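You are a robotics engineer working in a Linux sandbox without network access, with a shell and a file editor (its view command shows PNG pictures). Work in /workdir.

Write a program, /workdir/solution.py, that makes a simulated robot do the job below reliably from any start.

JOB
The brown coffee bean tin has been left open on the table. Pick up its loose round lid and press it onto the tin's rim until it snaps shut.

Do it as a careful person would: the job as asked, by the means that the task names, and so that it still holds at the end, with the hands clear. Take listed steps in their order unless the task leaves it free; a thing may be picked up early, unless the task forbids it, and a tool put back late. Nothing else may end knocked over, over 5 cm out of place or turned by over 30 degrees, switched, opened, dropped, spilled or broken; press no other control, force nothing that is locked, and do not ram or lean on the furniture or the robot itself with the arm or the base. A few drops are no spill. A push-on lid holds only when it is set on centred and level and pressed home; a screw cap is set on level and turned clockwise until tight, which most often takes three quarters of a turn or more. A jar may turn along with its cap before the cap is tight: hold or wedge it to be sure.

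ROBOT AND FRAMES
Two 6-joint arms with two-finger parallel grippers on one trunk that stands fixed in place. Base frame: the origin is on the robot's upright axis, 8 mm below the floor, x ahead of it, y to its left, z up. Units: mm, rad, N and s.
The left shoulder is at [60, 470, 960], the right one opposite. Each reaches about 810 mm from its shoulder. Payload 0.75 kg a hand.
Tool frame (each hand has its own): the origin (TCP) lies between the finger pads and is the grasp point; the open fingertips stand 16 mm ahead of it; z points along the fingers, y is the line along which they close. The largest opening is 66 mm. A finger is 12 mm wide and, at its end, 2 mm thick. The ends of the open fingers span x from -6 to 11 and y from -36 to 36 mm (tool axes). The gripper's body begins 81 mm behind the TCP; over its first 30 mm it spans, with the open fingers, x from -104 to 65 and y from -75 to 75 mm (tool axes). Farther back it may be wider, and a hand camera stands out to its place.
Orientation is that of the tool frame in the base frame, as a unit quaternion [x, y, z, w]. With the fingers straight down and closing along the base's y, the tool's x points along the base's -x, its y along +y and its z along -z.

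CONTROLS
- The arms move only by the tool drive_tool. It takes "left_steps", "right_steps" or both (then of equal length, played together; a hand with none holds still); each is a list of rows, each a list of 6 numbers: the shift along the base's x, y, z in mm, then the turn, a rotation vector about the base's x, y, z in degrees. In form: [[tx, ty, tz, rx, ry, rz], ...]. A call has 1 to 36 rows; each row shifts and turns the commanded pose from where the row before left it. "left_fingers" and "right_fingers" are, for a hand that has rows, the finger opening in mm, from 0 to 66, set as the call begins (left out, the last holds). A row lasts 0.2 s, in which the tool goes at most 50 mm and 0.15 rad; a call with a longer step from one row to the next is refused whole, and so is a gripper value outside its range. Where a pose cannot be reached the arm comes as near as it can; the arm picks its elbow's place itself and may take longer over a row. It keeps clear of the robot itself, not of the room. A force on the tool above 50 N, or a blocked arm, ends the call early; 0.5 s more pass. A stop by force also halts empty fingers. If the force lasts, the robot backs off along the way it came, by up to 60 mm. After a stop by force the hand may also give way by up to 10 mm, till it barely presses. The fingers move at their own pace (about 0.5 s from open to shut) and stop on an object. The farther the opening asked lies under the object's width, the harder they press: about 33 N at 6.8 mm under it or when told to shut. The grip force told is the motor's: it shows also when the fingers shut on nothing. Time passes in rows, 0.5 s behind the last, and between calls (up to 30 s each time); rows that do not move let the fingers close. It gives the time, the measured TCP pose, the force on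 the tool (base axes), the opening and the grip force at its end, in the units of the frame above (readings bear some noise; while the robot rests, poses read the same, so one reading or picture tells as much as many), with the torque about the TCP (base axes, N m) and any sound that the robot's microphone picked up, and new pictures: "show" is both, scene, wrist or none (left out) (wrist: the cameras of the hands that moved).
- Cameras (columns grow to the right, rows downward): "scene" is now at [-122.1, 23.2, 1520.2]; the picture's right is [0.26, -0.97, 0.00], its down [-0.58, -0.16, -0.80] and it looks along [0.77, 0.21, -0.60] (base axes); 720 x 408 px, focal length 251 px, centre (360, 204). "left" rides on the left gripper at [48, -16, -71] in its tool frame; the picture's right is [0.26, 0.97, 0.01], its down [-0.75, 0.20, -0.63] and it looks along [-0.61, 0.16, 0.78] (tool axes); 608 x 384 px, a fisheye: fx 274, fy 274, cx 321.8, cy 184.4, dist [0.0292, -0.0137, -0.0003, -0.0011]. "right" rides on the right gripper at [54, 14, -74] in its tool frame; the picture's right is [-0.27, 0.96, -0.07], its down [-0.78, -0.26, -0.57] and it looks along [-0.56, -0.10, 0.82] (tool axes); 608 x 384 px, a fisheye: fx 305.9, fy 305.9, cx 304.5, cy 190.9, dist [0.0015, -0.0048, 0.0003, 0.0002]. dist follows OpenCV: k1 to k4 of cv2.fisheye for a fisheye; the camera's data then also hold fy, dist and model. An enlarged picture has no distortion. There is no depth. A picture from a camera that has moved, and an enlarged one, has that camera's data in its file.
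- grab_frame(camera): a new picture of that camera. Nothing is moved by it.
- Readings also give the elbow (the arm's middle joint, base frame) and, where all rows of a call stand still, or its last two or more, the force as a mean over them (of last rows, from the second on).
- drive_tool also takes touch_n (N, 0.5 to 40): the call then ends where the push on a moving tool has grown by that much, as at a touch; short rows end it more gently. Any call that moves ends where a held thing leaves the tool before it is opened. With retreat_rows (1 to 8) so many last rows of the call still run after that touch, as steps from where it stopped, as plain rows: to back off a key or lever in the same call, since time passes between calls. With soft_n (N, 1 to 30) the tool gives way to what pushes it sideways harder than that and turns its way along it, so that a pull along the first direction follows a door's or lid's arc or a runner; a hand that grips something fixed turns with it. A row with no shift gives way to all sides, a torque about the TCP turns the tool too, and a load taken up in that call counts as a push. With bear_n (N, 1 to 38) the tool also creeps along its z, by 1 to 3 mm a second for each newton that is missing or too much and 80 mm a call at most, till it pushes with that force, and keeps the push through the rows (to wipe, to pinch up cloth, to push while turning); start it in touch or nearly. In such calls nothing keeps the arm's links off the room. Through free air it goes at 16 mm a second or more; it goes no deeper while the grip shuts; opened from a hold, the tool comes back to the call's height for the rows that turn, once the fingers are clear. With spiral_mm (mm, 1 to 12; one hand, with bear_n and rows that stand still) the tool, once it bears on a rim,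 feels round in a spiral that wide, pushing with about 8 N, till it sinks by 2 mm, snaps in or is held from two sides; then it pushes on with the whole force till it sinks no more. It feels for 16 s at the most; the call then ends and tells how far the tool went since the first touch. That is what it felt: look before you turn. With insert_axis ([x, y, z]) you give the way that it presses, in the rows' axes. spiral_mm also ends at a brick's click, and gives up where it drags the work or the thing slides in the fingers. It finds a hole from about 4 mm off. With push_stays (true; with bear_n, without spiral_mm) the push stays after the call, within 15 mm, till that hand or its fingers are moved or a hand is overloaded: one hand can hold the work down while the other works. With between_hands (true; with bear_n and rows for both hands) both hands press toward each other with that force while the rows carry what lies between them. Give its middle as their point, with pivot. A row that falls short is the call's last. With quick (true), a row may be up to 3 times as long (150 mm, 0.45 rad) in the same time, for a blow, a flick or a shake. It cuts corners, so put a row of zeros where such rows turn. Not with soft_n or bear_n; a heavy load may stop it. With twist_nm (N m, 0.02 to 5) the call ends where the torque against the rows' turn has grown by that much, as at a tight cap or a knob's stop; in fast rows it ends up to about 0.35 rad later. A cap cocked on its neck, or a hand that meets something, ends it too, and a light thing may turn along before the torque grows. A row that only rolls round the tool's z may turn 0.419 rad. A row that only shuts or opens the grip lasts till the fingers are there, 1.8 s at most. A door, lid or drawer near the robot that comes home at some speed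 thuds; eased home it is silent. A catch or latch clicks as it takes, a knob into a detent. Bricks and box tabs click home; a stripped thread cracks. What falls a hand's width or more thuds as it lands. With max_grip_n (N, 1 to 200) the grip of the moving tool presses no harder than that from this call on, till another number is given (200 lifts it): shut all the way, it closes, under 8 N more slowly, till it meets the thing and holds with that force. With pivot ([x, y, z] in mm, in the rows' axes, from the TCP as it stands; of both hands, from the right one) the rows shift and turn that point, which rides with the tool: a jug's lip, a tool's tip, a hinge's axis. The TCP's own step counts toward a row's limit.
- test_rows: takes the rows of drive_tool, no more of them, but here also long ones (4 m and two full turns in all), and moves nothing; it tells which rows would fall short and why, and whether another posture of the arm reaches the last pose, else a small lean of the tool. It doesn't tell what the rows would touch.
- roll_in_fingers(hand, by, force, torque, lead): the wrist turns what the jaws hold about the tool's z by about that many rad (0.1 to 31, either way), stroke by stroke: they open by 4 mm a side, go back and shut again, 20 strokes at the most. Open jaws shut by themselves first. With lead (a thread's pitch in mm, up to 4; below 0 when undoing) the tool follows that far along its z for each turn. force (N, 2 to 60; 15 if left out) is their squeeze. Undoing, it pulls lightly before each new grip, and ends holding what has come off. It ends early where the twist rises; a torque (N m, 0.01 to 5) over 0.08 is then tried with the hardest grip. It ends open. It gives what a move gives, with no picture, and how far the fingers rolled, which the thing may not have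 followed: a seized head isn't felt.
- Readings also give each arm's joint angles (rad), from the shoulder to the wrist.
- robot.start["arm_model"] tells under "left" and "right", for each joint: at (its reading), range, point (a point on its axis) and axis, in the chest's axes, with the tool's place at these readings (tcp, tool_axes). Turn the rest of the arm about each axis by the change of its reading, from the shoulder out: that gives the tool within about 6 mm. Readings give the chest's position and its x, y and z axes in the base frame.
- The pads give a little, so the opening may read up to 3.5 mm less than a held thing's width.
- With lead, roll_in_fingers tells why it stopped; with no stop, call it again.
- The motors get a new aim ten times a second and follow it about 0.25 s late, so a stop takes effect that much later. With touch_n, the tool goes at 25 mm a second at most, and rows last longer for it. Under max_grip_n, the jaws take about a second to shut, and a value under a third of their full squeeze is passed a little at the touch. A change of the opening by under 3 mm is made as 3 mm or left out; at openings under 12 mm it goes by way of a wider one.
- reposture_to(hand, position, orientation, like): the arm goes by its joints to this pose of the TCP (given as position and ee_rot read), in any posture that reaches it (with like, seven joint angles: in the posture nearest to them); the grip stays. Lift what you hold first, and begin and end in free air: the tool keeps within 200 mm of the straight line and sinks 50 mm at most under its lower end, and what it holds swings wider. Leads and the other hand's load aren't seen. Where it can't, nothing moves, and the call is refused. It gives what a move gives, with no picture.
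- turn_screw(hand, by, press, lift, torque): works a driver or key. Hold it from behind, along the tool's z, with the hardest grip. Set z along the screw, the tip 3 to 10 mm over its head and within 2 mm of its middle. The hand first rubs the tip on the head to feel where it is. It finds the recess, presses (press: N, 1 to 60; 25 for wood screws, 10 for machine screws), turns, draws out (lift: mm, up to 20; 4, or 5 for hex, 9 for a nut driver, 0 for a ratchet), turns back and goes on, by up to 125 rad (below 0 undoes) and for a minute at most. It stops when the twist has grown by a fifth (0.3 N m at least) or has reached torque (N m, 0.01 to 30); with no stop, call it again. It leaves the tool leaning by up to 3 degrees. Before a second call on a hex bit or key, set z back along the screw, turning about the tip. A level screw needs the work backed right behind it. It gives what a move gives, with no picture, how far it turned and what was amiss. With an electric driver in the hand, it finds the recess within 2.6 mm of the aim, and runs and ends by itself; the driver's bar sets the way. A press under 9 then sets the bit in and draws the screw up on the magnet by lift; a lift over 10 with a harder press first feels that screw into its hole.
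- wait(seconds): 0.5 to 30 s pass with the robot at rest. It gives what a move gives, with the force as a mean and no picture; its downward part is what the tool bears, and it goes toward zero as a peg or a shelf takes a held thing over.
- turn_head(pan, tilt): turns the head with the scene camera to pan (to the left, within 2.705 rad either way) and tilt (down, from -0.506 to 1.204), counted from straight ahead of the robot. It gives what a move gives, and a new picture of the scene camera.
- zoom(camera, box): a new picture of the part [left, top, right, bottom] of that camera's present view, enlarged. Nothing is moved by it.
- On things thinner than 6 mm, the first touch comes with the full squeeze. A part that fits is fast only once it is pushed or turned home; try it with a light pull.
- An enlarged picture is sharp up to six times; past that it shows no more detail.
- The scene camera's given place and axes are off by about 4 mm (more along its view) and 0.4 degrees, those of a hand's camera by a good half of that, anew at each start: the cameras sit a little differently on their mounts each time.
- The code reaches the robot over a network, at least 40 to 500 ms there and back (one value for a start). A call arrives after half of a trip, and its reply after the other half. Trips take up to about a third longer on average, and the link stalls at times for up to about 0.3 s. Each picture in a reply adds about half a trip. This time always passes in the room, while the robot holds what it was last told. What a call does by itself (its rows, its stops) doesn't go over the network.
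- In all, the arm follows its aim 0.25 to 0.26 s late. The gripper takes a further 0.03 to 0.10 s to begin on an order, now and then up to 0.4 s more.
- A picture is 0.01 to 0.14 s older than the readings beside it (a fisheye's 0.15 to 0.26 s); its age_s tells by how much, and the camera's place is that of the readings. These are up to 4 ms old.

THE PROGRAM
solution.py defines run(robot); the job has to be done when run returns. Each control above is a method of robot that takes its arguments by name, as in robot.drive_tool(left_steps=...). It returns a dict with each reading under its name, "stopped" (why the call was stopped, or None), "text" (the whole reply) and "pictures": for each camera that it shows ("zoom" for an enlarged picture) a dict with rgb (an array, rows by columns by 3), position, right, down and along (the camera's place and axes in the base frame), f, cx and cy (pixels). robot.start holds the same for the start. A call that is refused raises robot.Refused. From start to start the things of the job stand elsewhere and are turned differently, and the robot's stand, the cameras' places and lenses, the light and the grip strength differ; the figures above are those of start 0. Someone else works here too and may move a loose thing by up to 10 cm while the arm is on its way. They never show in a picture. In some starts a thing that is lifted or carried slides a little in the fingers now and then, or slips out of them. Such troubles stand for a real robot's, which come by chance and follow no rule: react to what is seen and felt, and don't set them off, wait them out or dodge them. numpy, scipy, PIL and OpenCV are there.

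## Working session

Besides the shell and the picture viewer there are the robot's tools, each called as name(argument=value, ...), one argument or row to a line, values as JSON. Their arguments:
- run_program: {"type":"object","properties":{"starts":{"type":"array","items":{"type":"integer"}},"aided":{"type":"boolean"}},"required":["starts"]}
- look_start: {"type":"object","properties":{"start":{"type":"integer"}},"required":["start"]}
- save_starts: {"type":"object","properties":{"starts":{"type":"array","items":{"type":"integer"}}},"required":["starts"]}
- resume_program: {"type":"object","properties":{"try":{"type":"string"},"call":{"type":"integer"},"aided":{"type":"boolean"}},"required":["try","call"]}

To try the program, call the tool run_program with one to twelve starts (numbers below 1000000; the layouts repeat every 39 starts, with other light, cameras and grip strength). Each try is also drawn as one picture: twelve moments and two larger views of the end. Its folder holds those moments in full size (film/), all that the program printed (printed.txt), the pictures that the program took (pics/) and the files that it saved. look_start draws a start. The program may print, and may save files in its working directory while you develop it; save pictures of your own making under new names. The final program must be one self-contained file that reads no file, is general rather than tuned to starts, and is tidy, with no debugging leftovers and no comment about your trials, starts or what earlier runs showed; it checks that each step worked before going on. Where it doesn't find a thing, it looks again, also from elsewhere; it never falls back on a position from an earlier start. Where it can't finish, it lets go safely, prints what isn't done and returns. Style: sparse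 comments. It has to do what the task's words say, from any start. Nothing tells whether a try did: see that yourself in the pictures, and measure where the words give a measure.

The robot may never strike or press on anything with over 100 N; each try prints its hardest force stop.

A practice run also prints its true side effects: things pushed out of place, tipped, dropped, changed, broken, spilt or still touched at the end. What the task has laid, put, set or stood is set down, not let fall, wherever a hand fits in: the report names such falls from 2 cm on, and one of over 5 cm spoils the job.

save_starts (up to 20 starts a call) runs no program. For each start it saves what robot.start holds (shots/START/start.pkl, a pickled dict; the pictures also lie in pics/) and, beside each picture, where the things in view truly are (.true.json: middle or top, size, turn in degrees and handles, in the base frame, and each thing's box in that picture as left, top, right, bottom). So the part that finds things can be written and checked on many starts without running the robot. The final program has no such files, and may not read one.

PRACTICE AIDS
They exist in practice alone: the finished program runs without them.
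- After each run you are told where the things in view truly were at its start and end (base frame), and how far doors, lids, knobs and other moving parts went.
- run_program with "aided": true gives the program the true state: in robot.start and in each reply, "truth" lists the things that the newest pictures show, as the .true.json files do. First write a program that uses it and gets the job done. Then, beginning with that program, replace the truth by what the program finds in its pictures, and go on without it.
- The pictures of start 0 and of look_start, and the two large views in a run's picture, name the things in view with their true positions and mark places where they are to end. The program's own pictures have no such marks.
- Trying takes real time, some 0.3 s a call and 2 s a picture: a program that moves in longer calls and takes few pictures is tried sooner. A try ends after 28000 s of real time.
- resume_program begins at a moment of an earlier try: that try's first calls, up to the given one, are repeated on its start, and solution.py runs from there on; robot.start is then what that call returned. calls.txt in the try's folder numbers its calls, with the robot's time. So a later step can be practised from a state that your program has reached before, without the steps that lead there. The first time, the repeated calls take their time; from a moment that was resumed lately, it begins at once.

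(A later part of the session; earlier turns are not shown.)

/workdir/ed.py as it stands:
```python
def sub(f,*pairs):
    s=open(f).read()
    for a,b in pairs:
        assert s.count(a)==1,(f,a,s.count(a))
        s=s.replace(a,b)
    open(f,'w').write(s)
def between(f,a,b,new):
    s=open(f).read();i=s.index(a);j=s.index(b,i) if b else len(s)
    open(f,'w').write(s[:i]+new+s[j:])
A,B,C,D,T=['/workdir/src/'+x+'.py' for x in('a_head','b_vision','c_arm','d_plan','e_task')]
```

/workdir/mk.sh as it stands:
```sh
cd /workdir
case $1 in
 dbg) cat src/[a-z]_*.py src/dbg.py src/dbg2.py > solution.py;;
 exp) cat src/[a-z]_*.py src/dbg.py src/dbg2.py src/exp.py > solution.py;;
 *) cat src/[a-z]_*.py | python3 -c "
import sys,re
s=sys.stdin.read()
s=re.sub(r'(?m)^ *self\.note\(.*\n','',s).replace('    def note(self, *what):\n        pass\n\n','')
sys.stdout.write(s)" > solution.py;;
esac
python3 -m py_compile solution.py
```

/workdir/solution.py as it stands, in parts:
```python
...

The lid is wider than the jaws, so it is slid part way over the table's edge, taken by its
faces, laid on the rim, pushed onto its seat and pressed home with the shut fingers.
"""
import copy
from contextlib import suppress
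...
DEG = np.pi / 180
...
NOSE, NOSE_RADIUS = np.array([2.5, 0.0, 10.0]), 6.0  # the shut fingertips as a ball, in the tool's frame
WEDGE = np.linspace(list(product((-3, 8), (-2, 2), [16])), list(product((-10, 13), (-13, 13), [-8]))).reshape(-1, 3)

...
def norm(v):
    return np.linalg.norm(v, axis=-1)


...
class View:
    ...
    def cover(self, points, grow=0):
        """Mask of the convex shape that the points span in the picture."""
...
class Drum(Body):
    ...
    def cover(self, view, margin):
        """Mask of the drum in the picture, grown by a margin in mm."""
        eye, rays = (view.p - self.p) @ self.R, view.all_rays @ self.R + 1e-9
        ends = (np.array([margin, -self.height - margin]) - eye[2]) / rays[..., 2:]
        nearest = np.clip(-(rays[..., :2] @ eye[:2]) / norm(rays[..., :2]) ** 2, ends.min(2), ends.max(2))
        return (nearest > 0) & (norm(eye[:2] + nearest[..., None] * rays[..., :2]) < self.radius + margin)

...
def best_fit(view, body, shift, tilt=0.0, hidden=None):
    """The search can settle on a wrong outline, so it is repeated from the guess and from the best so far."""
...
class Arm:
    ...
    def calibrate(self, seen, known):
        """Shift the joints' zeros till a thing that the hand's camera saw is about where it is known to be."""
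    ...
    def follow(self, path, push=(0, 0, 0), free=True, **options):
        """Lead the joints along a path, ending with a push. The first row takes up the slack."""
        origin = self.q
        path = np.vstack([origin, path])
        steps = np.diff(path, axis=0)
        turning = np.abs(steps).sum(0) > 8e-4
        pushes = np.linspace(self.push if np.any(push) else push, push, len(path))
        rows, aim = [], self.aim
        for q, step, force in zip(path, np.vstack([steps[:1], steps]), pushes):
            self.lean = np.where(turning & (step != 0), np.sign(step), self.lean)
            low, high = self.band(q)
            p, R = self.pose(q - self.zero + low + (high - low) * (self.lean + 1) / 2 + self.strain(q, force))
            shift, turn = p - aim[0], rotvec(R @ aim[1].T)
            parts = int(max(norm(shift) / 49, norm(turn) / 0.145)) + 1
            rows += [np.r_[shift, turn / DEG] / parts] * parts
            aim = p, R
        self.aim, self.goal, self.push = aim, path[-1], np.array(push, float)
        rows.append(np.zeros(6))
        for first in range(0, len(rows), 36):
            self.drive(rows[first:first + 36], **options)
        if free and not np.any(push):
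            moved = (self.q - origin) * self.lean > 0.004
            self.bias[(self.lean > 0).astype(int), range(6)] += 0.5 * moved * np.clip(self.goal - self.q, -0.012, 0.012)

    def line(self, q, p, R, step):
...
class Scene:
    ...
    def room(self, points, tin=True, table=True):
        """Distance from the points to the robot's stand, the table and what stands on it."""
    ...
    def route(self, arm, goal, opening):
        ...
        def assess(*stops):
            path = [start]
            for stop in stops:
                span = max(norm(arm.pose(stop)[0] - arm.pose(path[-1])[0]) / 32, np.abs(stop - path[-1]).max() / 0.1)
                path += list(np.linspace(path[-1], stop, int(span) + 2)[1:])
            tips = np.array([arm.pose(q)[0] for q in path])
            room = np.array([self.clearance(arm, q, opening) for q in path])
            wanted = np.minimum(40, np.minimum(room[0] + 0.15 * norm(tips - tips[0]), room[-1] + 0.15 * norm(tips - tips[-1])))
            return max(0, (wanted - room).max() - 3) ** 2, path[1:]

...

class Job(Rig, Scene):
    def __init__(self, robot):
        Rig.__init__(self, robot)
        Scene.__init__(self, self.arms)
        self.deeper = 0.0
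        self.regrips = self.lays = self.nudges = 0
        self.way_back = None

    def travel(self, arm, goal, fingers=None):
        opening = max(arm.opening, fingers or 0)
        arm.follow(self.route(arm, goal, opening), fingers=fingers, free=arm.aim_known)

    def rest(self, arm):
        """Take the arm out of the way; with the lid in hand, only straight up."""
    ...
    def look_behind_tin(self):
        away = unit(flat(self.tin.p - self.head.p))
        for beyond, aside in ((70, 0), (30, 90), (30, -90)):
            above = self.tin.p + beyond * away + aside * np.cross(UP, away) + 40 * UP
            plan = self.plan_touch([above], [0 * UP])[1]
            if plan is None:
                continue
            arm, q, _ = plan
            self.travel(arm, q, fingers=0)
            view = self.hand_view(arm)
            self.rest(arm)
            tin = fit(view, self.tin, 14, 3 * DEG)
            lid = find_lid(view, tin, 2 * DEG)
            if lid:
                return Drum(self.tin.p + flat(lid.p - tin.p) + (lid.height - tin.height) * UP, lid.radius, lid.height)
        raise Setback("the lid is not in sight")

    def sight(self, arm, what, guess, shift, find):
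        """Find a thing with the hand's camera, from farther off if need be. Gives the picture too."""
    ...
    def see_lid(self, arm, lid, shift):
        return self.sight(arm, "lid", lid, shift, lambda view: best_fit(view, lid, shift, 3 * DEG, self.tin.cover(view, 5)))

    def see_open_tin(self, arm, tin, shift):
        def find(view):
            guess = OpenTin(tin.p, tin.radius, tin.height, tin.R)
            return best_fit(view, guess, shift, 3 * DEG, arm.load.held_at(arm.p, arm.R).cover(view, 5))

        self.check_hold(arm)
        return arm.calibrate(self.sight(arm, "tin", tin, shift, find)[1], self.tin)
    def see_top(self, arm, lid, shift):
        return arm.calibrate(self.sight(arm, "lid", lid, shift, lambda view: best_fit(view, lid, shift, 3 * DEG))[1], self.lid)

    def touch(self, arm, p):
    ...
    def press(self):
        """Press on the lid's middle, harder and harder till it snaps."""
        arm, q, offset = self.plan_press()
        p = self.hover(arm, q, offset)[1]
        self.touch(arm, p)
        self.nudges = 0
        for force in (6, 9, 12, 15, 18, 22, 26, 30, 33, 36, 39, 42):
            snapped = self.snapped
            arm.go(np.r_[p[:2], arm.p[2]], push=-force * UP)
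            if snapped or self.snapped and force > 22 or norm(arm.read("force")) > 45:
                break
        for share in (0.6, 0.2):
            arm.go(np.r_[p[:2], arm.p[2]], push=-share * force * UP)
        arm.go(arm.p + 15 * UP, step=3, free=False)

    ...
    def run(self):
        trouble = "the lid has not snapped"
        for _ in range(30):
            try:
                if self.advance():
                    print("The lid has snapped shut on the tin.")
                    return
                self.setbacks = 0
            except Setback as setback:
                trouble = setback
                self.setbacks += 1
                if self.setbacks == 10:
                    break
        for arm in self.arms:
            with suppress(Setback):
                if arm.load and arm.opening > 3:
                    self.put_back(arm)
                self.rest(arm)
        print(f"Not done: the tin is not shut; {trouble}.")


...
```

```bash
cd /workdir && python3 - <<'E'
from ed import *
sub(A,('''The lid is wider than the jaws, so it is slid part way over the table's edge, taken by its
faces, laid on the rim, pushed onto its seat and pressed home with the shut fingers.
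''','''The lid is wider than the jaws, so it is slid part way over the table's edge, taken by its
faces, laid on the rim, pushed onto its seat and pressed home with the shut fingers.
Between the steps the head looks at the table afresh, and what it sees decides what comes next.
'''),
("WEDGE = np.linspace(list(product((-3, 8), (-2, 2), [16])), list(product((-10, 13), (-13, 13), [-8]))).reshape(-1, 3)",
 "WEDGE = np.vstack(np.linspace(list(product((-3, 8), (-2, 2), [16])),\n                              list(product((-10, 13), (-13, 13), [-8]))))  # the same as points on their edges"))
sub(C,("""            self.bias[(self.lean > 0).astype(int), range(6)] += 0.5 * moved * np.clip(self.goal - self.q, -0.012, 0.012)
""","""            lag = np.clip(self.goal - self.q, -0.012, 0.012)
            self.bias[(self.lean > 0).astype(int), range(6)] += 0.5 * moved * lag
"""))
sub(D,("""            wanted = np.minimum(40, np.minimum(room[0] + 0.15 * norm(tips - tips[0]), room[-1] + 0.15 * norm(tips - tips[-1])))
""","""            wanted = np.minimum(*(room[end] + 0.15 * norm(tips - tips[end]) for end in (0, -1))).clip(max=40)
"""))
sub(T,("""        return self.sight(arm, "lid", lid, shift, lambda view: best_fit(view, lid, shift, 3 * DEG, self.tin.cover(view, 5)))
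""","""        def find(view):
            return best_fit(view, lid, shift, 3 * DEG, self.tin.cover(view, 5))

        return self.sight(arm, "lid", lid, shift, find)
"""),
("""        return arm.calibrate(self.sight(arm, "lid", lid, shift, lambda view: best_fit(view, lid, shift, 3 * DEG))[1], self.lid)
""","""        seen = self.sight(arm, "lid", lid, shift, lambda view: best_fit(view, lid, shift, 3 * DEG))[1]
        return arm.calibrate(seen, self.lid)
"""),
("""class Job(Rig, Scene):
""",'''class Job(Rig, Scene):
    """The steps of the job."""

'''),
('''"""Press on the lid's middle, harder and harder till it snaps."""''','''"""Press on the lid's middle, harder and harder till it snaps, and once more after a light snap."""'''),
("""            if self.setbacks == 10:
                    break""","""            if self.setbacks == 10:
                    break"""),
("""                self.rest(arm)
        print(f"Not done: the tin is not shut; {trouble}.")""","""                self.rest(arm)
        print(f"Not done: the tin is not shut; {trouble}.")"""))
E
sh mk.sh; awk 'length>120' solution.py; sed -n '/^class Job/,$p' solution.py
```

```text
class Job(Rig, Scene):
    """The steps of the job."""

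    def __init__(self, robot):
        Rig.__init__(self, robot)
        Scene.__init__(self, self.arms)
        self.deeper = 0.0
        self.regrips = self.lays = self.nudges = 0
        self.way_back = None

    def travel(self, arm, goal, fingers=None):
        opening = max(arm.opening, fingers or 0)
        arm.follow(self.route(arm, goal, opening), fingers=fingers, free=arm.aim_known)

    def rest(self, arm):
        """Take the arm out of the way; with the lid in hand, only straight up."""
        if arm.load:
            arm.grip(0, 3)
        if arm.opening < 3:
            arm.load = None
        if arm.load:
            arm.go(np.r_[arm.p[:2], self.tin.p[2] + 120], free=arm.aim_known)
        elif np.abs(arm.q - arm.zero - arm.rest).max() > 0.1:
            self.travel(arm, arm.rest + arm.zero)
        if not arm.aim_known:
            arm.settle()
        arm.set_zero(arm.level_zero if arm.load else np.zeros(6))

    def look_closely(self, drum, shift, hide=None):
        view = self.scene_view(drum.hull(), 16)
        return fit(view, drum, shift, hidden=hide and hide.cover(view, 3))

    def confirm(self, drum, hide=None):
        now = self.look_closely(drum, [15, 15, 0], hide)
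        expect(now.seen < 0.3 or now.support < 0.6 or norm(now.p - drum.p) < 7, "things have been moved")

    def survey(self):
        """Find the tin and, unless a hand has it, the lid."""
        holding = any(arm.load for arm in self.arms)
        tin_found = False
        for pan in (0.0, 0.35, -0.35):
            wide = self.wide_view(pan)
            close = self.spot_tin(wide)
            if close is None:
                continue
            tin_found = True
            self.lid = None if holding else self.spot_lid_on_tin(close) or find_lid(wide, self.tin)
            self.spot_surroundings(wide)
            if self.edge and (holding or self.lid):
                return
        expect(tin_found, "the brown tin is not in sight")
        expect(self.edge, "the table's edge is not in sight")
        self.lid = self.lid or self.look_behind_tin()

    def spot_tin(self, wide):
        """Note where the tin is and give the close picture of it, or None."""
        looks = [self.look_at_tin(self.tin)] if self.tin else []
        if not looks or looks[0][0].support < 0.65:
            guess = find_tin(wide)
            looks += [self.look_at_tin(guess)] if guess else []
        tin, view = max(looks, key=lambda look: look[0].support, default=(None, None))
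        if tin is None or tin.support < 0.45:
            return None
        self.tin = tin
        return view

    def look_at_tin(self, guess):
        """The tin's height is taken from the first look, when no lid is on it."""
        view = self.scene_view(guess.hull(), 16)
        if self.tin is None:
            return best_fit(view, guess, 8), view
        place = view.on_level(view.project(guess.p - 60 * UP), self.tin.p[2] - 60) + 60 * UP
        return fit_tin_body(view, self.tin.moved(place - self.tin.p), [10, 10, 0]), view

    def spot_lid_on_tin(self, view):
        lid = find_lid_on_tin(view, self.tin)
        brown, uneven = face_colour(view, lid, view.blind)
        return lid if lid.support > 0.5 and brown > 0.8 and uneven < 0.33 else None

    def spot_surroundings(self, view):
        hidden = np.any([view.blind] + [drum.cover(view, 6) for drum in (self.tin, self.lid) if drum], axis=0)
        self.edge = self.edge or find_edge(view, (self.lid or self.tin).p, self.tin.p[2] - self.tin.height, hidden)
        if self.edge:
            self.others = find_other_tins(view, self.tin, self.edge, hidden)

    def look_behind_tin(self):
        away = unit(flat(self.tin.p - self.head.p))
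        for beyond, aside in ((70, 0), (30, 90), (30, -90)):
            above = self.tin.p + beyond * away + aside * np.cross(UP, away) + 40 * UP
            plan = self.plan_touch([above], [0 * UP])[1]
            if plan is None:
                continue
            arm, q, _ = plan
            self.travel(arm, q, fingers=0)
            view = self.hand_view(arm)
            self.rest(arm)
            tin = fit(view, self.tin, 14, 3 * DEG)
            lid = find_lid(view, tin, 2 * DEG)
            if lid:
                return Drum(self.tin.p + flat(lid.p - tin.p) + (lid.height - tin.height) * UP, lid.radius, lid.height)
        raise Setback("the lid is not in sight")

    def sight(self, arm, what, guess, shift, find):
        """Find a thing with the hand's camera, from farther off if need be. Gives the picture too."""
        for least, move in ((0.65, None), (0.6, 15 * UP - 20 * arm.R[:, 2]), (0.45, 10 * UP - 15 * arm.R[:, 0])):
            if move is not None:
                arm.shift(move)
            view = self.hand_view(arm)
            found = find(view)
            if found.support > least and found.seen > 0.25 and norm(found.p - guess.p) < 12 + 2.5 * shift:
                return view, found
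        raise Setback(f"the {what} is not where it was")

    def see_lid(self, arm, lid, shift):
        def find(view):
            return best_fit(view, lid, shift, 3 * DEG, self.tin.cover(view, 5))

        return self.sight(arm, "lid", lid, shift, find)

    def see_open_tin(self, arm, tin, shift):
        def find(view):
            guess = OpenTin(tin.p, tin.radius, tin.height, tin.R)
            return best_fit(view, guess, shift, 3 * DEG, arm.load.held_at(arm.p, arm.R).cover(view, 5))

        self.check_hold(arm)
        return arm.calibrate(self.sight(arm, "tin", tin, shift, find)[1], self.tin)

    def see_top(self, arm, lid, shift):
        seen = self.sight(arm, "lid", lid, shift, lambda view: best_fit(view, lid, shift, 3 * DEG))[1]
        return arm.calibrate(seen, self.lid)

    def touch(self, arm, p):
        """Let the fingertips down on what lies at about p, till they bear on it lightly."""
        arm.go(p + 9 * UP, step=6)
        while arm.p[2] > p[2] - 14:
            before = arm.p[2]
            arm.go(np.r_[p[:2], before - 1], step=0.6, push=-3 * UP)
            if before - arm.p[2] < 1:
                return
        raise Setback("the fingers met nothing")

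    def drag(self, arm, p, move):
        """Draw the lid along with the fingertips set on top of it."""
        self.touch(arm, p)
        end = arm.p + move
        arm.go(arm.p, push=-5 * UP)
        arm.go(end, step=4, push=2 * unit(move) - 5 * UP)
        arm.go(arm.p + 8 * UP, step=3, free=False)

    def shove(self, arm, lid, move):
        """Push the lid along with the fingertips let down behind its rim."""
        way = unit(move)
        tips = WEDGE @ arm.R.T
        level = tips[:, 2].min() + 7.5
        tips = tips[tips[:, 2] < level]
        front = np.average(tips, axis=0, weights=np.exp(tips @ way / 2))
        p = lid.p + lid.radius * (lid.axis @ way * UP - way) - np.r_[front[:2], level]
        arm.go([p - 14 * way + 35 * UP, p - 14 * way], step=6)
        arm.go(p + move, step=3, free=False)
        arm.shift(15 * UP - 8 * way, step=5)

    def slide(self, spot):
        """Move the lid over the table to the spot, or a stroke nearer to it."""
        arm, q, offset = self.plan_slide(spot)[1]
        R = arm.pose(q)[1]
        self.travel(arm, q, fingers=0)
        lid = arm.calibrate(self.see_lid(arm, self.lid, 14)[1], self.lid)
        on_top = (0 if offset is None else offset) - TIP * R[:, 2]
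        arm.go(lid.p + on_top + 40 * UP, R)
        view, lid = self.see_lid(arm, lid, 4)
        guess = self.edge.moved(lid.p - self.lid.p).moved(0, turn_between(UP, lid.axis), lid.p)
        edge = fit(view, guess, [8, 8, 0], yaw=2 * DEG, hidden=lid.cover(view, 3) | self.tin.cover(view, 5))
        if edge.support < 0.5 or guess.depth(lid.p) > 110:
            edge = guess
        move = flat(spot - self.lid.p) - (edge.depth(lid.p) - self.edge.depth(self.lid.p)) * self.edge.inward
        if offset is None:
            move *= min(1, 60 / norm(move))
            self.shove(arm, lid, move)
        else:
            move -= 45 * unit(move) * (norm(move) > 130)
            self.drag(arm, lid.p + on_top, move)
        arm.go(lid.p + move + on_top + 40 * UP)
        try:
            slid = self.see_lid(arm, lid.moved(move), 6)[1]
        except Setback:
            self.slippery = True
            raise
        self.slippery |= norm(flat(lid.p + move - slid.p)) > 5 + 0.25 * norm(move)
        self.rest(arm)
        now = self.look_closely(self.lid.moved(move), [8, 8, 1], self.tin)
        error = self.edge.depth(now.p) - edge.depth(slid.p)
        if now.support > 0.6 and abs(error) < 10:
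            self.edge = self.edge.moved(error * self.edge.inward)

    def pick(self, arm, q):
        """Take the lid by its faces where it juts out over the table's edge."""
        R = arm.pose(q)[1]
        self.travel(arm, q, fingers=JAWS_READY)
        self.confirm(self.lid, self.tin)
        lid = arm.calibrate(self.see_lid(arm, self.lid, 14)[1], self.lid)
        arm.go(self.grasp_places(lid, R)[1], R)
        lid = arm.calibrate(self.see_lid(arm, lid, 3)[1], self.lid)
        ready, around, grip, lifted = np.add(self.grasp_places(lid, R)[2:], self.deeper * R[:, 2])
        arm.go(ready, R, step=6)
        arm.go(around, step=5)
        arm.go(grip, step=5)
        arm.grip(0, 3)
        arm.go(lifted, step=6)
        if arm.opening < 3:
            self.deeper = min(self.deeper + 2.5, 5)
            raise Setback("the fingers missed the lid")
        level = attitude(bearing(R[:, 2]), 0, np.sign(R[2, 1]))
        held = level.T @ rot([np.pi * self.upturned, 0, 0])
        arm.load = Drum(flat(lid.p - around) @ level + lid.height / 2 * held[:, 2], lid.radius, lid.height, held)
        inward = (LEDGE + 10 - self.edge.depth(self.lid.p)) * self.edge.inward
        arm.level_zero, self.lays = arm.zero, 0
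        self.way_back = arm.goal, grip + inward, around + inward, ready

    def put_back(self, arm):
        lifted, grip, around, ready = self.way_back
        arm.set_zero(arm.level_zero)
        self.travel(arm, lifted)
        arm.go(grip, step=6, free=False)
        arm.load = None
        arm.go(around, step=4, fingers=JAWS_READY + 6)
        arm.go(ready - 10 * unit(flat(arm.R[:, 2])), step=5)

    def check_hold(self, arm):
        expect(arm.opening > 3, "the lid slipped out of the fingers")
        if arm.opening < FLAT_HOLD and self.regrips < 3:
            self.regrips += 1
            self.deeper -= 2.5
            self.put_back(arm)
            raise Setback("the lid hung askew in the fingers")

    def lay_place(self, R, load, tin):
        """Where the tool has the lid just over the rim and the lower fingertip at the tin's wall, and the way in."""
        corners = np.array([[-4, 0, 16], [9, 0, 16]]) @ R.T - load.height / 2 * np.sign(R[2, 1]) * R[:, 1]
        tip = corners.mean(0)
        inward = unit(flat(R @ load.p - tip))
        return tin.p - tip - (tin.radius + np.ptp(corners @ inward) / 2) * inward - 3.5 * UP, inward

    def aim_lid(self, arm, R, tin):
        """The same, set right by where the head sees the held lid over the tin: it can swivel in the fingers."""
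        p, held = arm.p + self.tin.p - tin.p, arm.R
        guess = arm.load.held_at(p, held)
        view = self.scene_view(np.vstack([self.tin.hull(), guess.ring(1.5)]), 10, hide_loads=False)
        lid = best_fit(view, guess, [7, 7, 1], 3 * DEG, self.tin.cover(view, 2))
        expect(lid.support > 0.5 or lid.seen < 0.2, "the lid has shifted in the fingers")
        if lid.seen < 0.2:
            return self.lay_place(R, arm.load, tin)
        pad, ray = p + TIP * held[:, 2] + lid.height / 2 * guess.axis, unit(lid.p - view.p)
        lid = lid.moved((pad - lid.p) @ lid.axis / (ray @ lid.axis) * ray)
        load = lid.moved(-p, rotvec(held.T), p)
        place, inward = self.lay_place(R, load, tin)
        short = (tin.p - place - R @ load.p) @ inward
        return place + np.clip((short - LAY_SHORT) / 2, -3, 3) * inward, inward

    def ease(self, arm):
        """Where the rim holds the hand up, stop bearing on it."""
        goal = arm.pose(arm.goal)[0]
        if arm.p[2] > goal[2] + 2.5:
            arm.go(np.r_[goal[:2], arm.p[2] + 1.5], step=2, free=False)

    def lay(self, arm):
        """Set the lid on the rim a little short of the middle, so that the lower finger comes free, and seat it."""
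        self.lays += 1
        side = np.sign(arm.load.axis[1])
        plan = self.plan_lay(arm, side)[1]
        expect(plan, "the tin is out of reach")
        q, R = plan
        ahead = unit(flat(R[:, 2]))
        self.check_hold(arm)
        self.travel(arm, q)
        self.confirm(self.tin)
        tin = self.see_open_tin(arm, self.tin, 14)
        arm.go(tin.p - (tin.radius + 26) * ahead - 5 * R[:, 0] + 42 * UP, R)
        tin = self.see_open_tin(arm, tin, 4)
        place, inward = self.lay_place(R, arm.load, tin)
        arm.go(place - 7 * inward + 16 * UP, R, step=6)
        self.check_hold(arm)
        place, inward = self.aim_lid(arm, R, tin)
        arm.go([place - 7 * inward + 12 * UP, place - 7 * inward], step=3, free=False)
        self.ease(arm)
        arm.shift(7 * inward, step=2, free=False)
        self.ease(arm)
        arm.grip(LID_HEIGHT + 6)
        arm.shift(-3 * ahead, fingers=40, free=False)
        arm.shift(-27 * ahead, step=5)
        arm.grip(0, 3)
        expect(arm.opening < 3, "the lid stayed in the fingers")
        arm.load, self.nudges = None, 0
        if side == arm.sign:
            arm.level_zero = arm.zero
        arm.shift(10 * UP - 30 * ahead, R=attitude(bearing(ahead), 3 * DEG, side))
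        self.seat(arm, tin.p - self.tin.p)

    def seat(self, arm, drift):
        """Push the side of the lid that juts out toward the tin, till the lid drops over the rim.

        The drift is how far from the head's figures the arm finds things here.
        """
        for overrun in (3, 5.5, 8):
            view = self.scene_view(self.tin.hull(), 16)
            tin = fit_tin_body(view, self.tin, [5, 5, 0])
            expect(tin.support > 0.4, "the tin is not where it was")
            self.tin = tin
            lid = self.spot_lid_on_tin(view)
            expect(lid, "the lid is not on the tin")
            out = unit(jut(lid, tin))
            if norm(jut(lid, tin)) < SEATED or out @ arm.R[:, 2] > -0.2:
                return
            # The fingertips follow the skirt, which rises as the lid nears its seat.
            reach = max(norm(flat(lid.p - tin.p)), 10) + 12
            way = [tin.p + drift + (lid.radius + NOSE_RADIUS + gap) * out - low * UP - arm.R @ NOSE
                   for gap, low in ((reach, 0.45 * reach + 2), (15, 8.5), (-overrun, 4.5))]
            arm.go([way[0] + 8 * out, way[0]], step=8)
            arm.go(way[1:], step=2.5, free=False)
            arm.go([way[-1] + 15 * out, way[-1] + 15 * out - 50 * arm.R[:, 2] + 10 * UP], step=7)

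    def hover(self, arm, q, offset):
        """Bring the shut fingers over the lid on the tin. Gives the lid as seen there, and the place to touch it."""
        R = arm.pose(q)[1]
        on_top = offset - TIP * R[:, 2] - 2 * R[:, 0]
        self.travel(arm, q, fingers=0)
        lid = self.see_top(arm, self.lid, 14)
        arm.go(lid.p + on_top + 35 * UP, R)
        lid = self.see_top(arm, lid, 4)
        return lid, lid.p + on_top

    def straighten(self):
        """Bring a lid that lies askew onto its seat, from above."""
        self.nudges += 1
        out = unit(jut(self.lid, self.tin))
        move = -(norm(flat(self.lid.p - self.tin.p)) + 2 * self.nudges) * out
        plan = self.plan_touch([self.lid.p, self.lid.p + (self.lid.radius + 30) * out], [0 * UP], tin=False)[1]
        if plan:
            self.shove(plan[0], self.hover(*plan)[0], move)
        else:
            plan = self.plan_press()
            self.drag(plan[0], self.hover(*plan)[1], move)

    def press(self):
        """Press on the lid's middle, harder and harder till it snaps, and once more after a light snap."""
        arm, q, offset = self.plan_press()
        p = self.hover(arm, q, offset)[1]
        self.touch(arm, p)
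        self.nudges = 0
        for force in (6, 9, 12, 15, 18, 22, 26, 30, 33, 36, 39, 42):
            snapped = self.snapped
            arm.go(np.r_[p[:2], arm.p[2]], push=-force * UP)
            if snapped or self.snapped and force > 22 or norm(arm.read("force")) > 45:
                break
        for share in (0.6, 0.2):
            arm.go(np.r_[p[:2], arm.p[2]], push=-share * force * UP)
        arm.go(arm.p + 15 * UP, step=3, free=False)

    def advance(self):
        """Look with the hands clear, then take the step that is due. Tells whether the tin is shut."""
        for arm in self.arms:
            self.rest(arm)
        self.survey()
        holder = next((arm for arm in self.arms if arm.load), None)
        if holder and self.lays < 3:
            self.lay(holder)
        elif holder:
            self.put_back(holder)
        elif self.lid.p[2] < self.tin.p[2] - 50:
            view = self.scene_view(self.lid.hull(), 16)
            self.sounds, self.upturned = [], shows_hollow(view, self.lid, view.blind | self.tin.cover(view, 3))
            plan = self.edge.depth(self.lid.p) < LEDGE + 11 and self.plan_grasp([(0, self.lid.p)])
            if plan:
                self.pick(*plan[1:])
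                self.lay(plan[1])
            else:
                self.slide(self.next_spot())
        elif self.snapped:
            return True
        elif norm(jut(self.lid, self.tin)) > SEATED and self.nudges < 3:
            self.straighten()
        else:
            self.press()
        return False

    def run(self):
        trouble = "the lid has not snapped"
        for _ in range(30):
            try:
                if self.advance():
                    print("The lid has snapped shut on the tin.")
                    return
                self.setbacks = 0
            except Setback as setback:
                trouble = setback
                self.setbacks += 1
                if self.setbacks == 10:
                    break
        for arm in self.arms:
            with suppress(Setback):
                if arm.load and arm.opening > 3:
                    self.put_back(arm)
                self.rest(arm)
        print(f"Not done: the tin is not shut; {trouble}.")


def run(robot):
    Job(robot).run()
```

run_program(
  starts=[3003,3004,3005,3006,3007,3008,3009,3010,3011,3012,3013,3014],
)

```text
start 3003: the program ran to its end; ended at 152 s after 78 calls; force stops 0; side effects: none; picture: runs/040_start3003/film.png
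truly, at the start (base frame, mm): kenya bean tin middle [528.0, -124.0, 786.0], turned -10.0 degrees; lid middle [517.0, 74.0, 734.0], turned -26.0 degrees
truly, at the end (base frame, mm): kenya bean tin middle [536.0, -122.0, 786.0], turned -6.0 degrees
The lid has snapped shut on the tin.

start 3004: the program ran to its end; ended at 149 s after 78 calls; force stops 0; side effects: none; picture: runs/040_start3004/film.png
truly, at the start (base frame, mm): kenya bean tin middle [552.0, -267.0, 773.0], turned -158.0 degrees; lid middle [438.0, -21.0, 721.0], turned -136.0 degrees; lid middle [659.0, 193.0, 828.0], turned -72.0 degrees; brazil bean tin middle [659.0, 193.0, 773.0], turned -72.0 degrees; table wiping cloth middle [556.0, -513.0, 716.0], its own corners [[428.0, -419.0, 716.0], [459.0, -634.0, 716.0], [677.0, -604.0, 716.0], [646.0, -388.0, 716.0]], 100% lying open
truly, at the end (base frame, mm): kenya bean tin middle [557.0, -269.0, 773.0], turned -154.0 degrees; lid middle [557.0, -269.0, 828.0], turned 175.0 degrees; table wiping cloth middle [556.0, -513.0, 716.0], its own corners [[428.0, -419.0, 716.0], [459.0, -634.0, 716.0], [677.0, -604.0, 716.0], [646.0, -388.0, 716.0]], 100% lying open
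The lid has snapped shut on the tin.

start 3005: the program ran to its end; ended at 171 s after 72 calls; force stops 0; side effects: none; picture: runs/040_start3005/film.png
truly, at the start (base frame, mm): kenya bean tin middle [504.0, -212.0, 787.0], turned -99.0 degrees; lid middle [491.0, -17.0, 735.0], turned -79.0 degrees; lid middle [729.0, 161.0, 842.0], turned -108.0 degrees
truly, at the end (base frame, mm): kenya bean tin middle [513.0, -204.0, 787.0], turned -96.0 degrees; lid middle [513.0, -204.0, 842.0], turned -79.0 degrees; table wiping cloth middle [531.0, -522.0, 730.0], its own corners [[418.0, -411.0, 730.0], [418.0, -629.0, 730.0], [638.0, -629.0, 730.0], [638.0, -411.0, 730.0]], 100% lying open
The lid has snapped shut on the tin.

start 3006: the program ran to its end; ended at 175 s after 77 calls; force stops 0; side effects: none; picture: runs/040_start3006/film.png
truly, at the start (base frame, mm): kenya bean tin middle [474.0, -205.0, 778.0], turned -78.0 degrees; lid middle [502.0, -32.0, 726.0], turned -129.0 degrees; table wiping cloth middle [540.0, -541.0, 720.0], its own corners [[425.0, -431.0, 721.0], [427.0, -648.0, 721.0], [647.0, -648.0, 721.0], [645.0, -430.0, 721.0]], 100% lying open
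truly, at the end (base frame, mm): kenya bean tin middle [479.0, -199.0, 778.0], turned -77.0 degrees; lid middle [479.0, -199.0, 833.0], turned -107.0 degrees; table wiping cloth middle [540.0, -541.0, 720.0], its own corners [[425.0, -431.0, 721.0], [427.0, -648.0, 721.0], [647.0, -648.0, 721.0], [645.0, -430.0, 721.0]], 100% lying open
The lid has snapped shut on the tin.

start 3007: the program ran to its end; ended at 142 s after 72 calls; force stops 0; side effects: none; picture: runs/040_start3007/film.png
truly, at the start (base frame, mm): kenya bean tin middle [442.0, -218.0, 777.0], turned 72.0 degrees; lid middle [433.0, -19.0, 725.0], turned -92.0 degrees; table wiping cloth middle [554.0, -503.0, 720.0], its own corners [[425.0, -410.0, 720.0], [458.0, -626.0, 720.0], [676.0, -593.0, 720.0], [643.0, -378.0, 720.0]], 100% lying open; lid middle [628.0, 216.0, 832.0], turned -69.0 degrees; brazil bean tin middle [628.0, 216.0, 777.0], turned -69.0 degrees
truly, at the end (base frame, mm): kenya bean tin middle [443.0, -218.0, 777.0], turned 74.0 degrees; lid middle [443.0, -218.0, 832.0], turned -85.0 degrees; table wiping cloth middle [554.0, -503.0, 720.0], its own corners [[425.0, -410.0, 720.0], [458.0, -626.0, 720.0], [676.0, -593.0, 720.0], [643.0, -378.0, 720.0]], 100% lying open
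The lid has snapped shut on the tin.

start 3008: the program ran to its end; ended at 149 s after 73 calls; force stops 0; side effects: none; picture: runs/040_start3008/film.png
truly, at the start (base frame, mm): kenya bean tin middle [558.0, -135.0, 776.0], turned 118.0 degrees; lid middle [430.0, 80.0, 724.0], turned -128.0 degrees; lid middle [657.0, 311.0, 831.0], turned -67.0 degrees; table wiping cloth middle [583.0, -402.0, 719.0], its own corners [[447.0, -320.0, 719.0], [497.0, -532.0, 719.0], [711.0, -483.0, 719.0], [662.0, -271.0, 719.0]], 100% lying open
truly, at the end (base frame, mm): kenya bean tin middle [563.0, -135.0, 776.0], turned 121.0 degrees
The lid has snapped shut on the tin.

start 3009: the program ran to its end; ended at 250 s after 126 calls; force stops 0; side effects: none; picture: runs/040_start3009/film.png
truly, at the start (base frame, mm): kenya bean tin middle [567.0, -196.0, 780.0], turned -19.0 degrees; lid middle [444.0, 11.0, 728.0], turned -104.0 degrees; lid middle [628.0, 220.0, 835.0], turned -124.0 degrees; table wiping cloth middle [563.0, -499.0, 723.0], its own corners [[435.0, -405.0, 723.0], [467.0, -621.0, 723.0], [685.0, -590.0, 723.0], [653.0, -374.0, 723.0]], 100% lying open; brazil bean tin middle [628.0, 220.0, 780.0], turned -124.0 degrees
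truly, at the end (base frame, mm): kenya bean tin middle [616.0, -267.0, 780.0], turned -18.0 degrees; lid middle [616.0, -267.0, 835.0], turned -151.0 degrees
The lid has snapped shut on the tin.

start 3010: the program ran to its end; ended at 166 s after 75 calls; force stops 0; side effects: none; picture: runs/040_start3010/film.png
truly, at the start (base frame, mm): kenya bean tin middle [475.0, -265.0, 773.0], turned 50.0 degrees; table wiping cloth middle [596.0, -462.0, 715.0], its own corners [[473.0, -362.0, 715.0], [493.0, -579.0, 715.0], [712.0, -560.0, 715.0], [693.0, -343.0, 715.0]], 100% lying open; lid middle [507.0, 35.0, 721.0], turned -57.0 degrees; lid middle [671.0, 92.0, 828.0], turned -149.0 degrees
truly, at the end (base frame, mm): kenya bean tin middle [479.0, -258.0, 773.0], turned 50.0 degrees; lid middle [479.0, -258.0, 828.0], turned -28.0 degrees
The lid has snapped shut on the tin.

start 3011: the program ran to its end; ended at 145 s after 80 calls; force stops 0; side effects: none; picture: runs/040_start3011/film.png
truly, at the start (base frame, mm): kenya bean tin middle [622.0, -239.0, 781.0], turned 82.0 degrees; table wiping cloth middle [666.0, -425.0, 724.0], its own corners [[531.0, -340.0, 724.0], [578.0, -553.0, 724.0], [793.0, -507.0, 724.0], [747.0, -294.0, 724.0]], 100% lying open; lid middle [526.0, 61.0, 729.0], turned -96.0 degrees
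truly, at the end (base frame, mm): kenya bean tin middle [630.0, -234.0, 781.0], turned 81.0 degrees
The lid has snapped shut on the tin.

start 3012: the program ran to its end; ended at 178 s after 85 calls; force stops 0; side effects: none; picture: runs/040_start3012/film.png
truly, at the start (base frame, mm): kenya bean tin middle [650.0, -208.0, 785.0], turned 0.0 degrees; lid middle [512.0, 31.0, 733.0], turned -92.0 degrees; lid middle [690.0, 127.0, 840.0], turned -108.0 degrees; brazil bean tin middle [690.0, 127.0, 785.0], turned -108.0 degrees
truly, at the end (base frame, mm): kenya bean tin middle [652.0, -201.0, 785.0], turned 0.0 degrees
truly, parts that move: spray bottle trigger turns from 0 (shut) to 20 (open) degrees: -0 at the start, -0 to -0 on the way, -0 at the end
The lid has snapped shut on the tin.

start 3013: the program ran to its end; ended at 154 s after 77 calls; force stops 0; side effects: none; picture: runs/040_start3013/film.png
truly, at the start (base frame, mm): kenya bean tin middle [556.0, -215.0, 776.0], turned -33.0 degrees; lid middle [517.0, 34.0, 724.0], turned -93.0 degrees; lid middle [661.0, 206.0, 831.0], turned -30.0 degrees; table wiping cloth middle [646.0, -451.0, 718.0], its own corners [[515.0, -362.0, 719.0], [554.0, -576.0, 719.0], [771.0, -537.0, 719.0], [731.0, -323.0, 719.0]], 100% lying open; brazil bean tin middle [661.0, 206.0, 776.0], turned -30.0 degrees
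truly, at the end (base frame, mm): kenya bean tin middle [559.0, -214.0, 776.0], turned -32.0 degrees; lid middle [559.0, -214.0, 831.0], turned -96.0 degrees
The lid has snapped shut on the tin.

start 3014: the program ran to its end; ended at 155 s after 80 calls; force stops 0; side effects: none; picture: runs/040_start3014/film.png
truly, at the start (base frame, mm): kenya bean tin middle [542.0, -214.0, 781.0], turned -99.0 degrees; table wiping cloth middle [586.0, -404.0, 724.0], its own corners [[458.0, -310.0, 724.0], [489.0, -526.0, 724.0], [707.0, -496.0, 724.0], [676.0, -280.0, 724.0]], 100% lying open; lid middle [482.0, 98.0, 729.0], turned -141.0 degrees; lid middle [632.0, 231.0, 836.0], turned -35.0 degrees
truly, at the end (base frame, mm): kenya bean tin middle [546.0, -215.0, 781.0], turned -100.0 degrees; lid middle [546.0, -215.0, 836.0], turned 172.0 degrees
The lid has snapped shut on the tin.
```

```bash
cd /workdir && cp solution.py sol_run040.py && cat mont.py && ls runs/040_start3009/pics | grep png | tr '\n' ' ' && python3 mont.py 6 260 $(for s in $(seq 3003 3014); do ls runs/040_start$s/pics/*zoom*.png | tail -1; done)
```

```text
import sys,cv2,numpy as np,os
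def mont(files,out,cols=2,w=720,h=408):
    ims=[]
    for f in files:
        im=cv2.imread(f) if isinstance(f,str) else f
        s=min(w/im.shape[1],h/im.shape[0]);im=cv2.resize(im,None,fx=s,fy=s,interpolation=cv2.INTER_AREA)[:h,:w]
        c=np.zeros((h,w,3),'u1');c[:im.shape[0],:im.shape[1]]=im
        if isinstance(f,str): cv2.putText(c,'/'.join(f.split('/')[-3::2])[:-4],(3,14),0,.45,(0,255,255),1)
        ims.append(c)
    while len(ims)%cols: ims.append(np.zeros((h,w,3),'u1'))
    cv2.imwrite(out,np.vstack([np.hstack(ims[i:i+cols]) for i in range(0,len(ims),cols)]))
if __name__=='__main__':
    w=int(sys.argv[2]);mont(sys.argv[3:],'/workdir/pics/v.png',int(sys.argv[1]),w,int(w*.6))
000_left.png 000_right.png 000_scene.png 006_scene.png 007_zoom.png 008_zoom.png 009_zoom.png 013_left.png 015_left.png 025_left.png 028_zoom.png 029_zoom.png 030_zoom.png 031_zoom.png 034_zoom.png 035_right.png 037_right.png 047_zoom.png 048_zoom.png 049_zoom.png 052_left.png 054_left.png 064_left.png 067_zoom.png 068_zoom.png 069_zoom.png 070_zoom.png 073_zoom.png 074_right.png 076_right.png 085_zoom.png 086_right.png 088_right.png 090_right.png 094_zoom.png 095_zoom.png 096_zoom.png 098_zoom.png 099_right.png 102_right.png 104_zoom.png 115_zoom.png 120_zoom.png 123_zoom.png 124_zoom.png 126_right.png 129_right.png 135_zoom.png 136_zoom.png 138_right.png 140_right.png 152_zoom.png 153_zoom.png 
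```

View /workdir/pics/v.png

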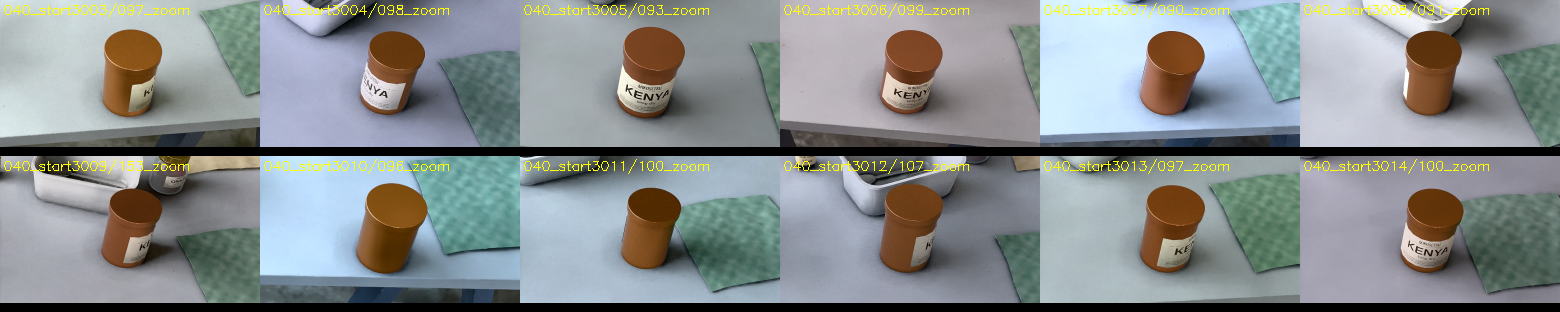

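View /workdir/runs/040_start3009/film.png

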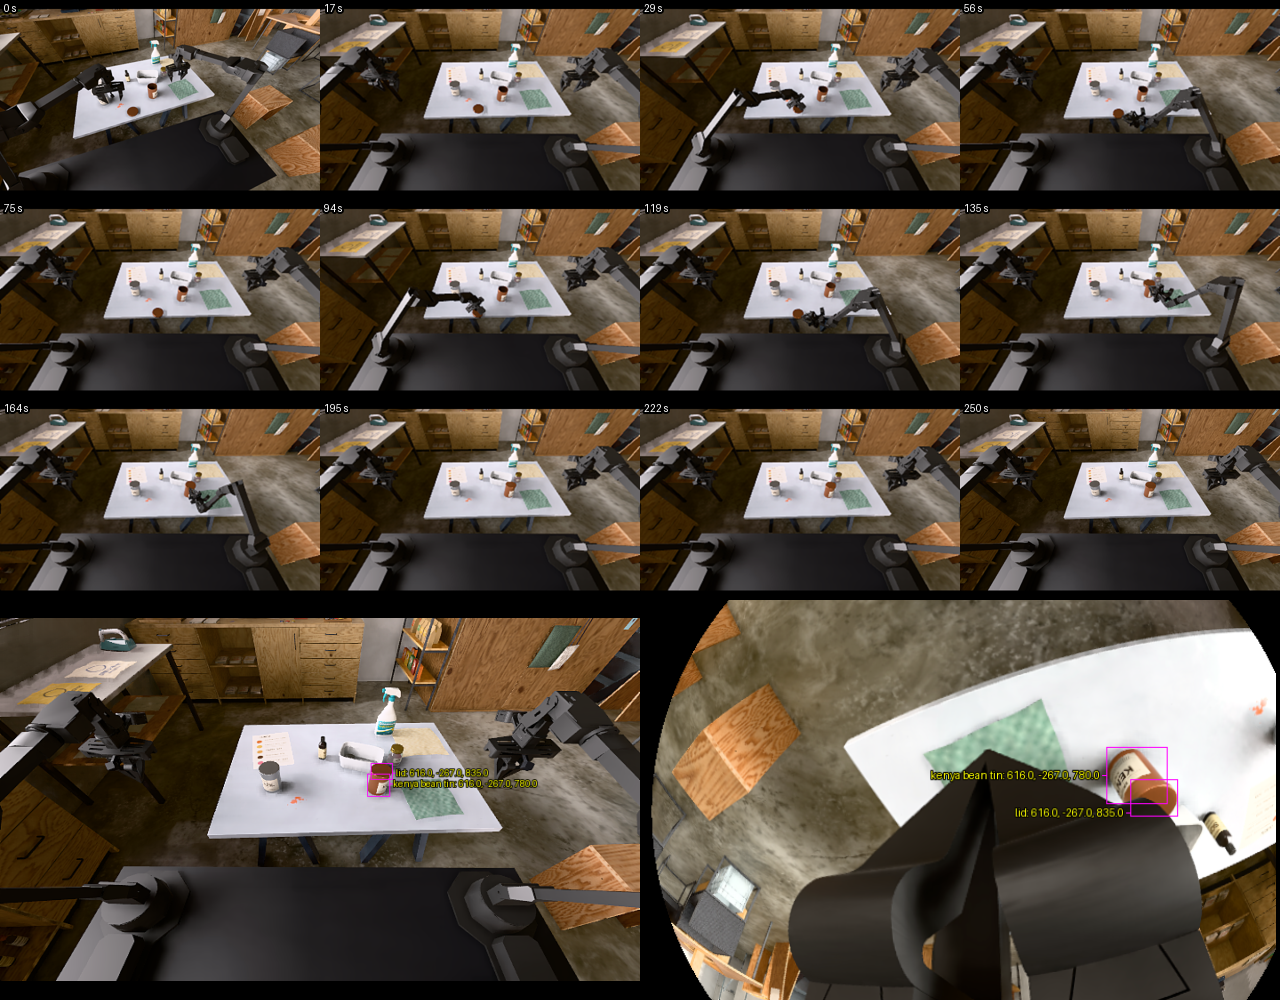

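```bash
cd /workdir && P=runs/040_start3009/pics; python3 mont.py 4 400 $P/034_zoom.png $P/037_right.png $P/049_zoom.png $P/076_right.png $P/069_zoom.png $P/085_zoom.png $P/086_right.png $P/094_zoom.png $P/104_zoom.png $P/115_zoom.png $P/120_zoom.png $P/124_zoom.png; sed -n 26,42p runs/040_start3009/calls.txt | tr '\n' ';'
```

```text
26 56.3 s drive_tool;27 56.5 s zoom;28 56.8 s grab_frame;29 58.6 s drive_tool;30 58.8 s grab_frame;31 60.8 s drive_tool;32 62.9 s drive_tool;33 65.3 s drive_tool;34 66.8 s drive_tool;35 69.3 s drive_tool;36 75.1 s drive_tool;37 75.2 s zoom;38 75.5 s zoom;39 79.1 s zoom;40 88.5 s drive_tool;41 88.7 s grab_frame;42 91.0 s drive_tool;
```

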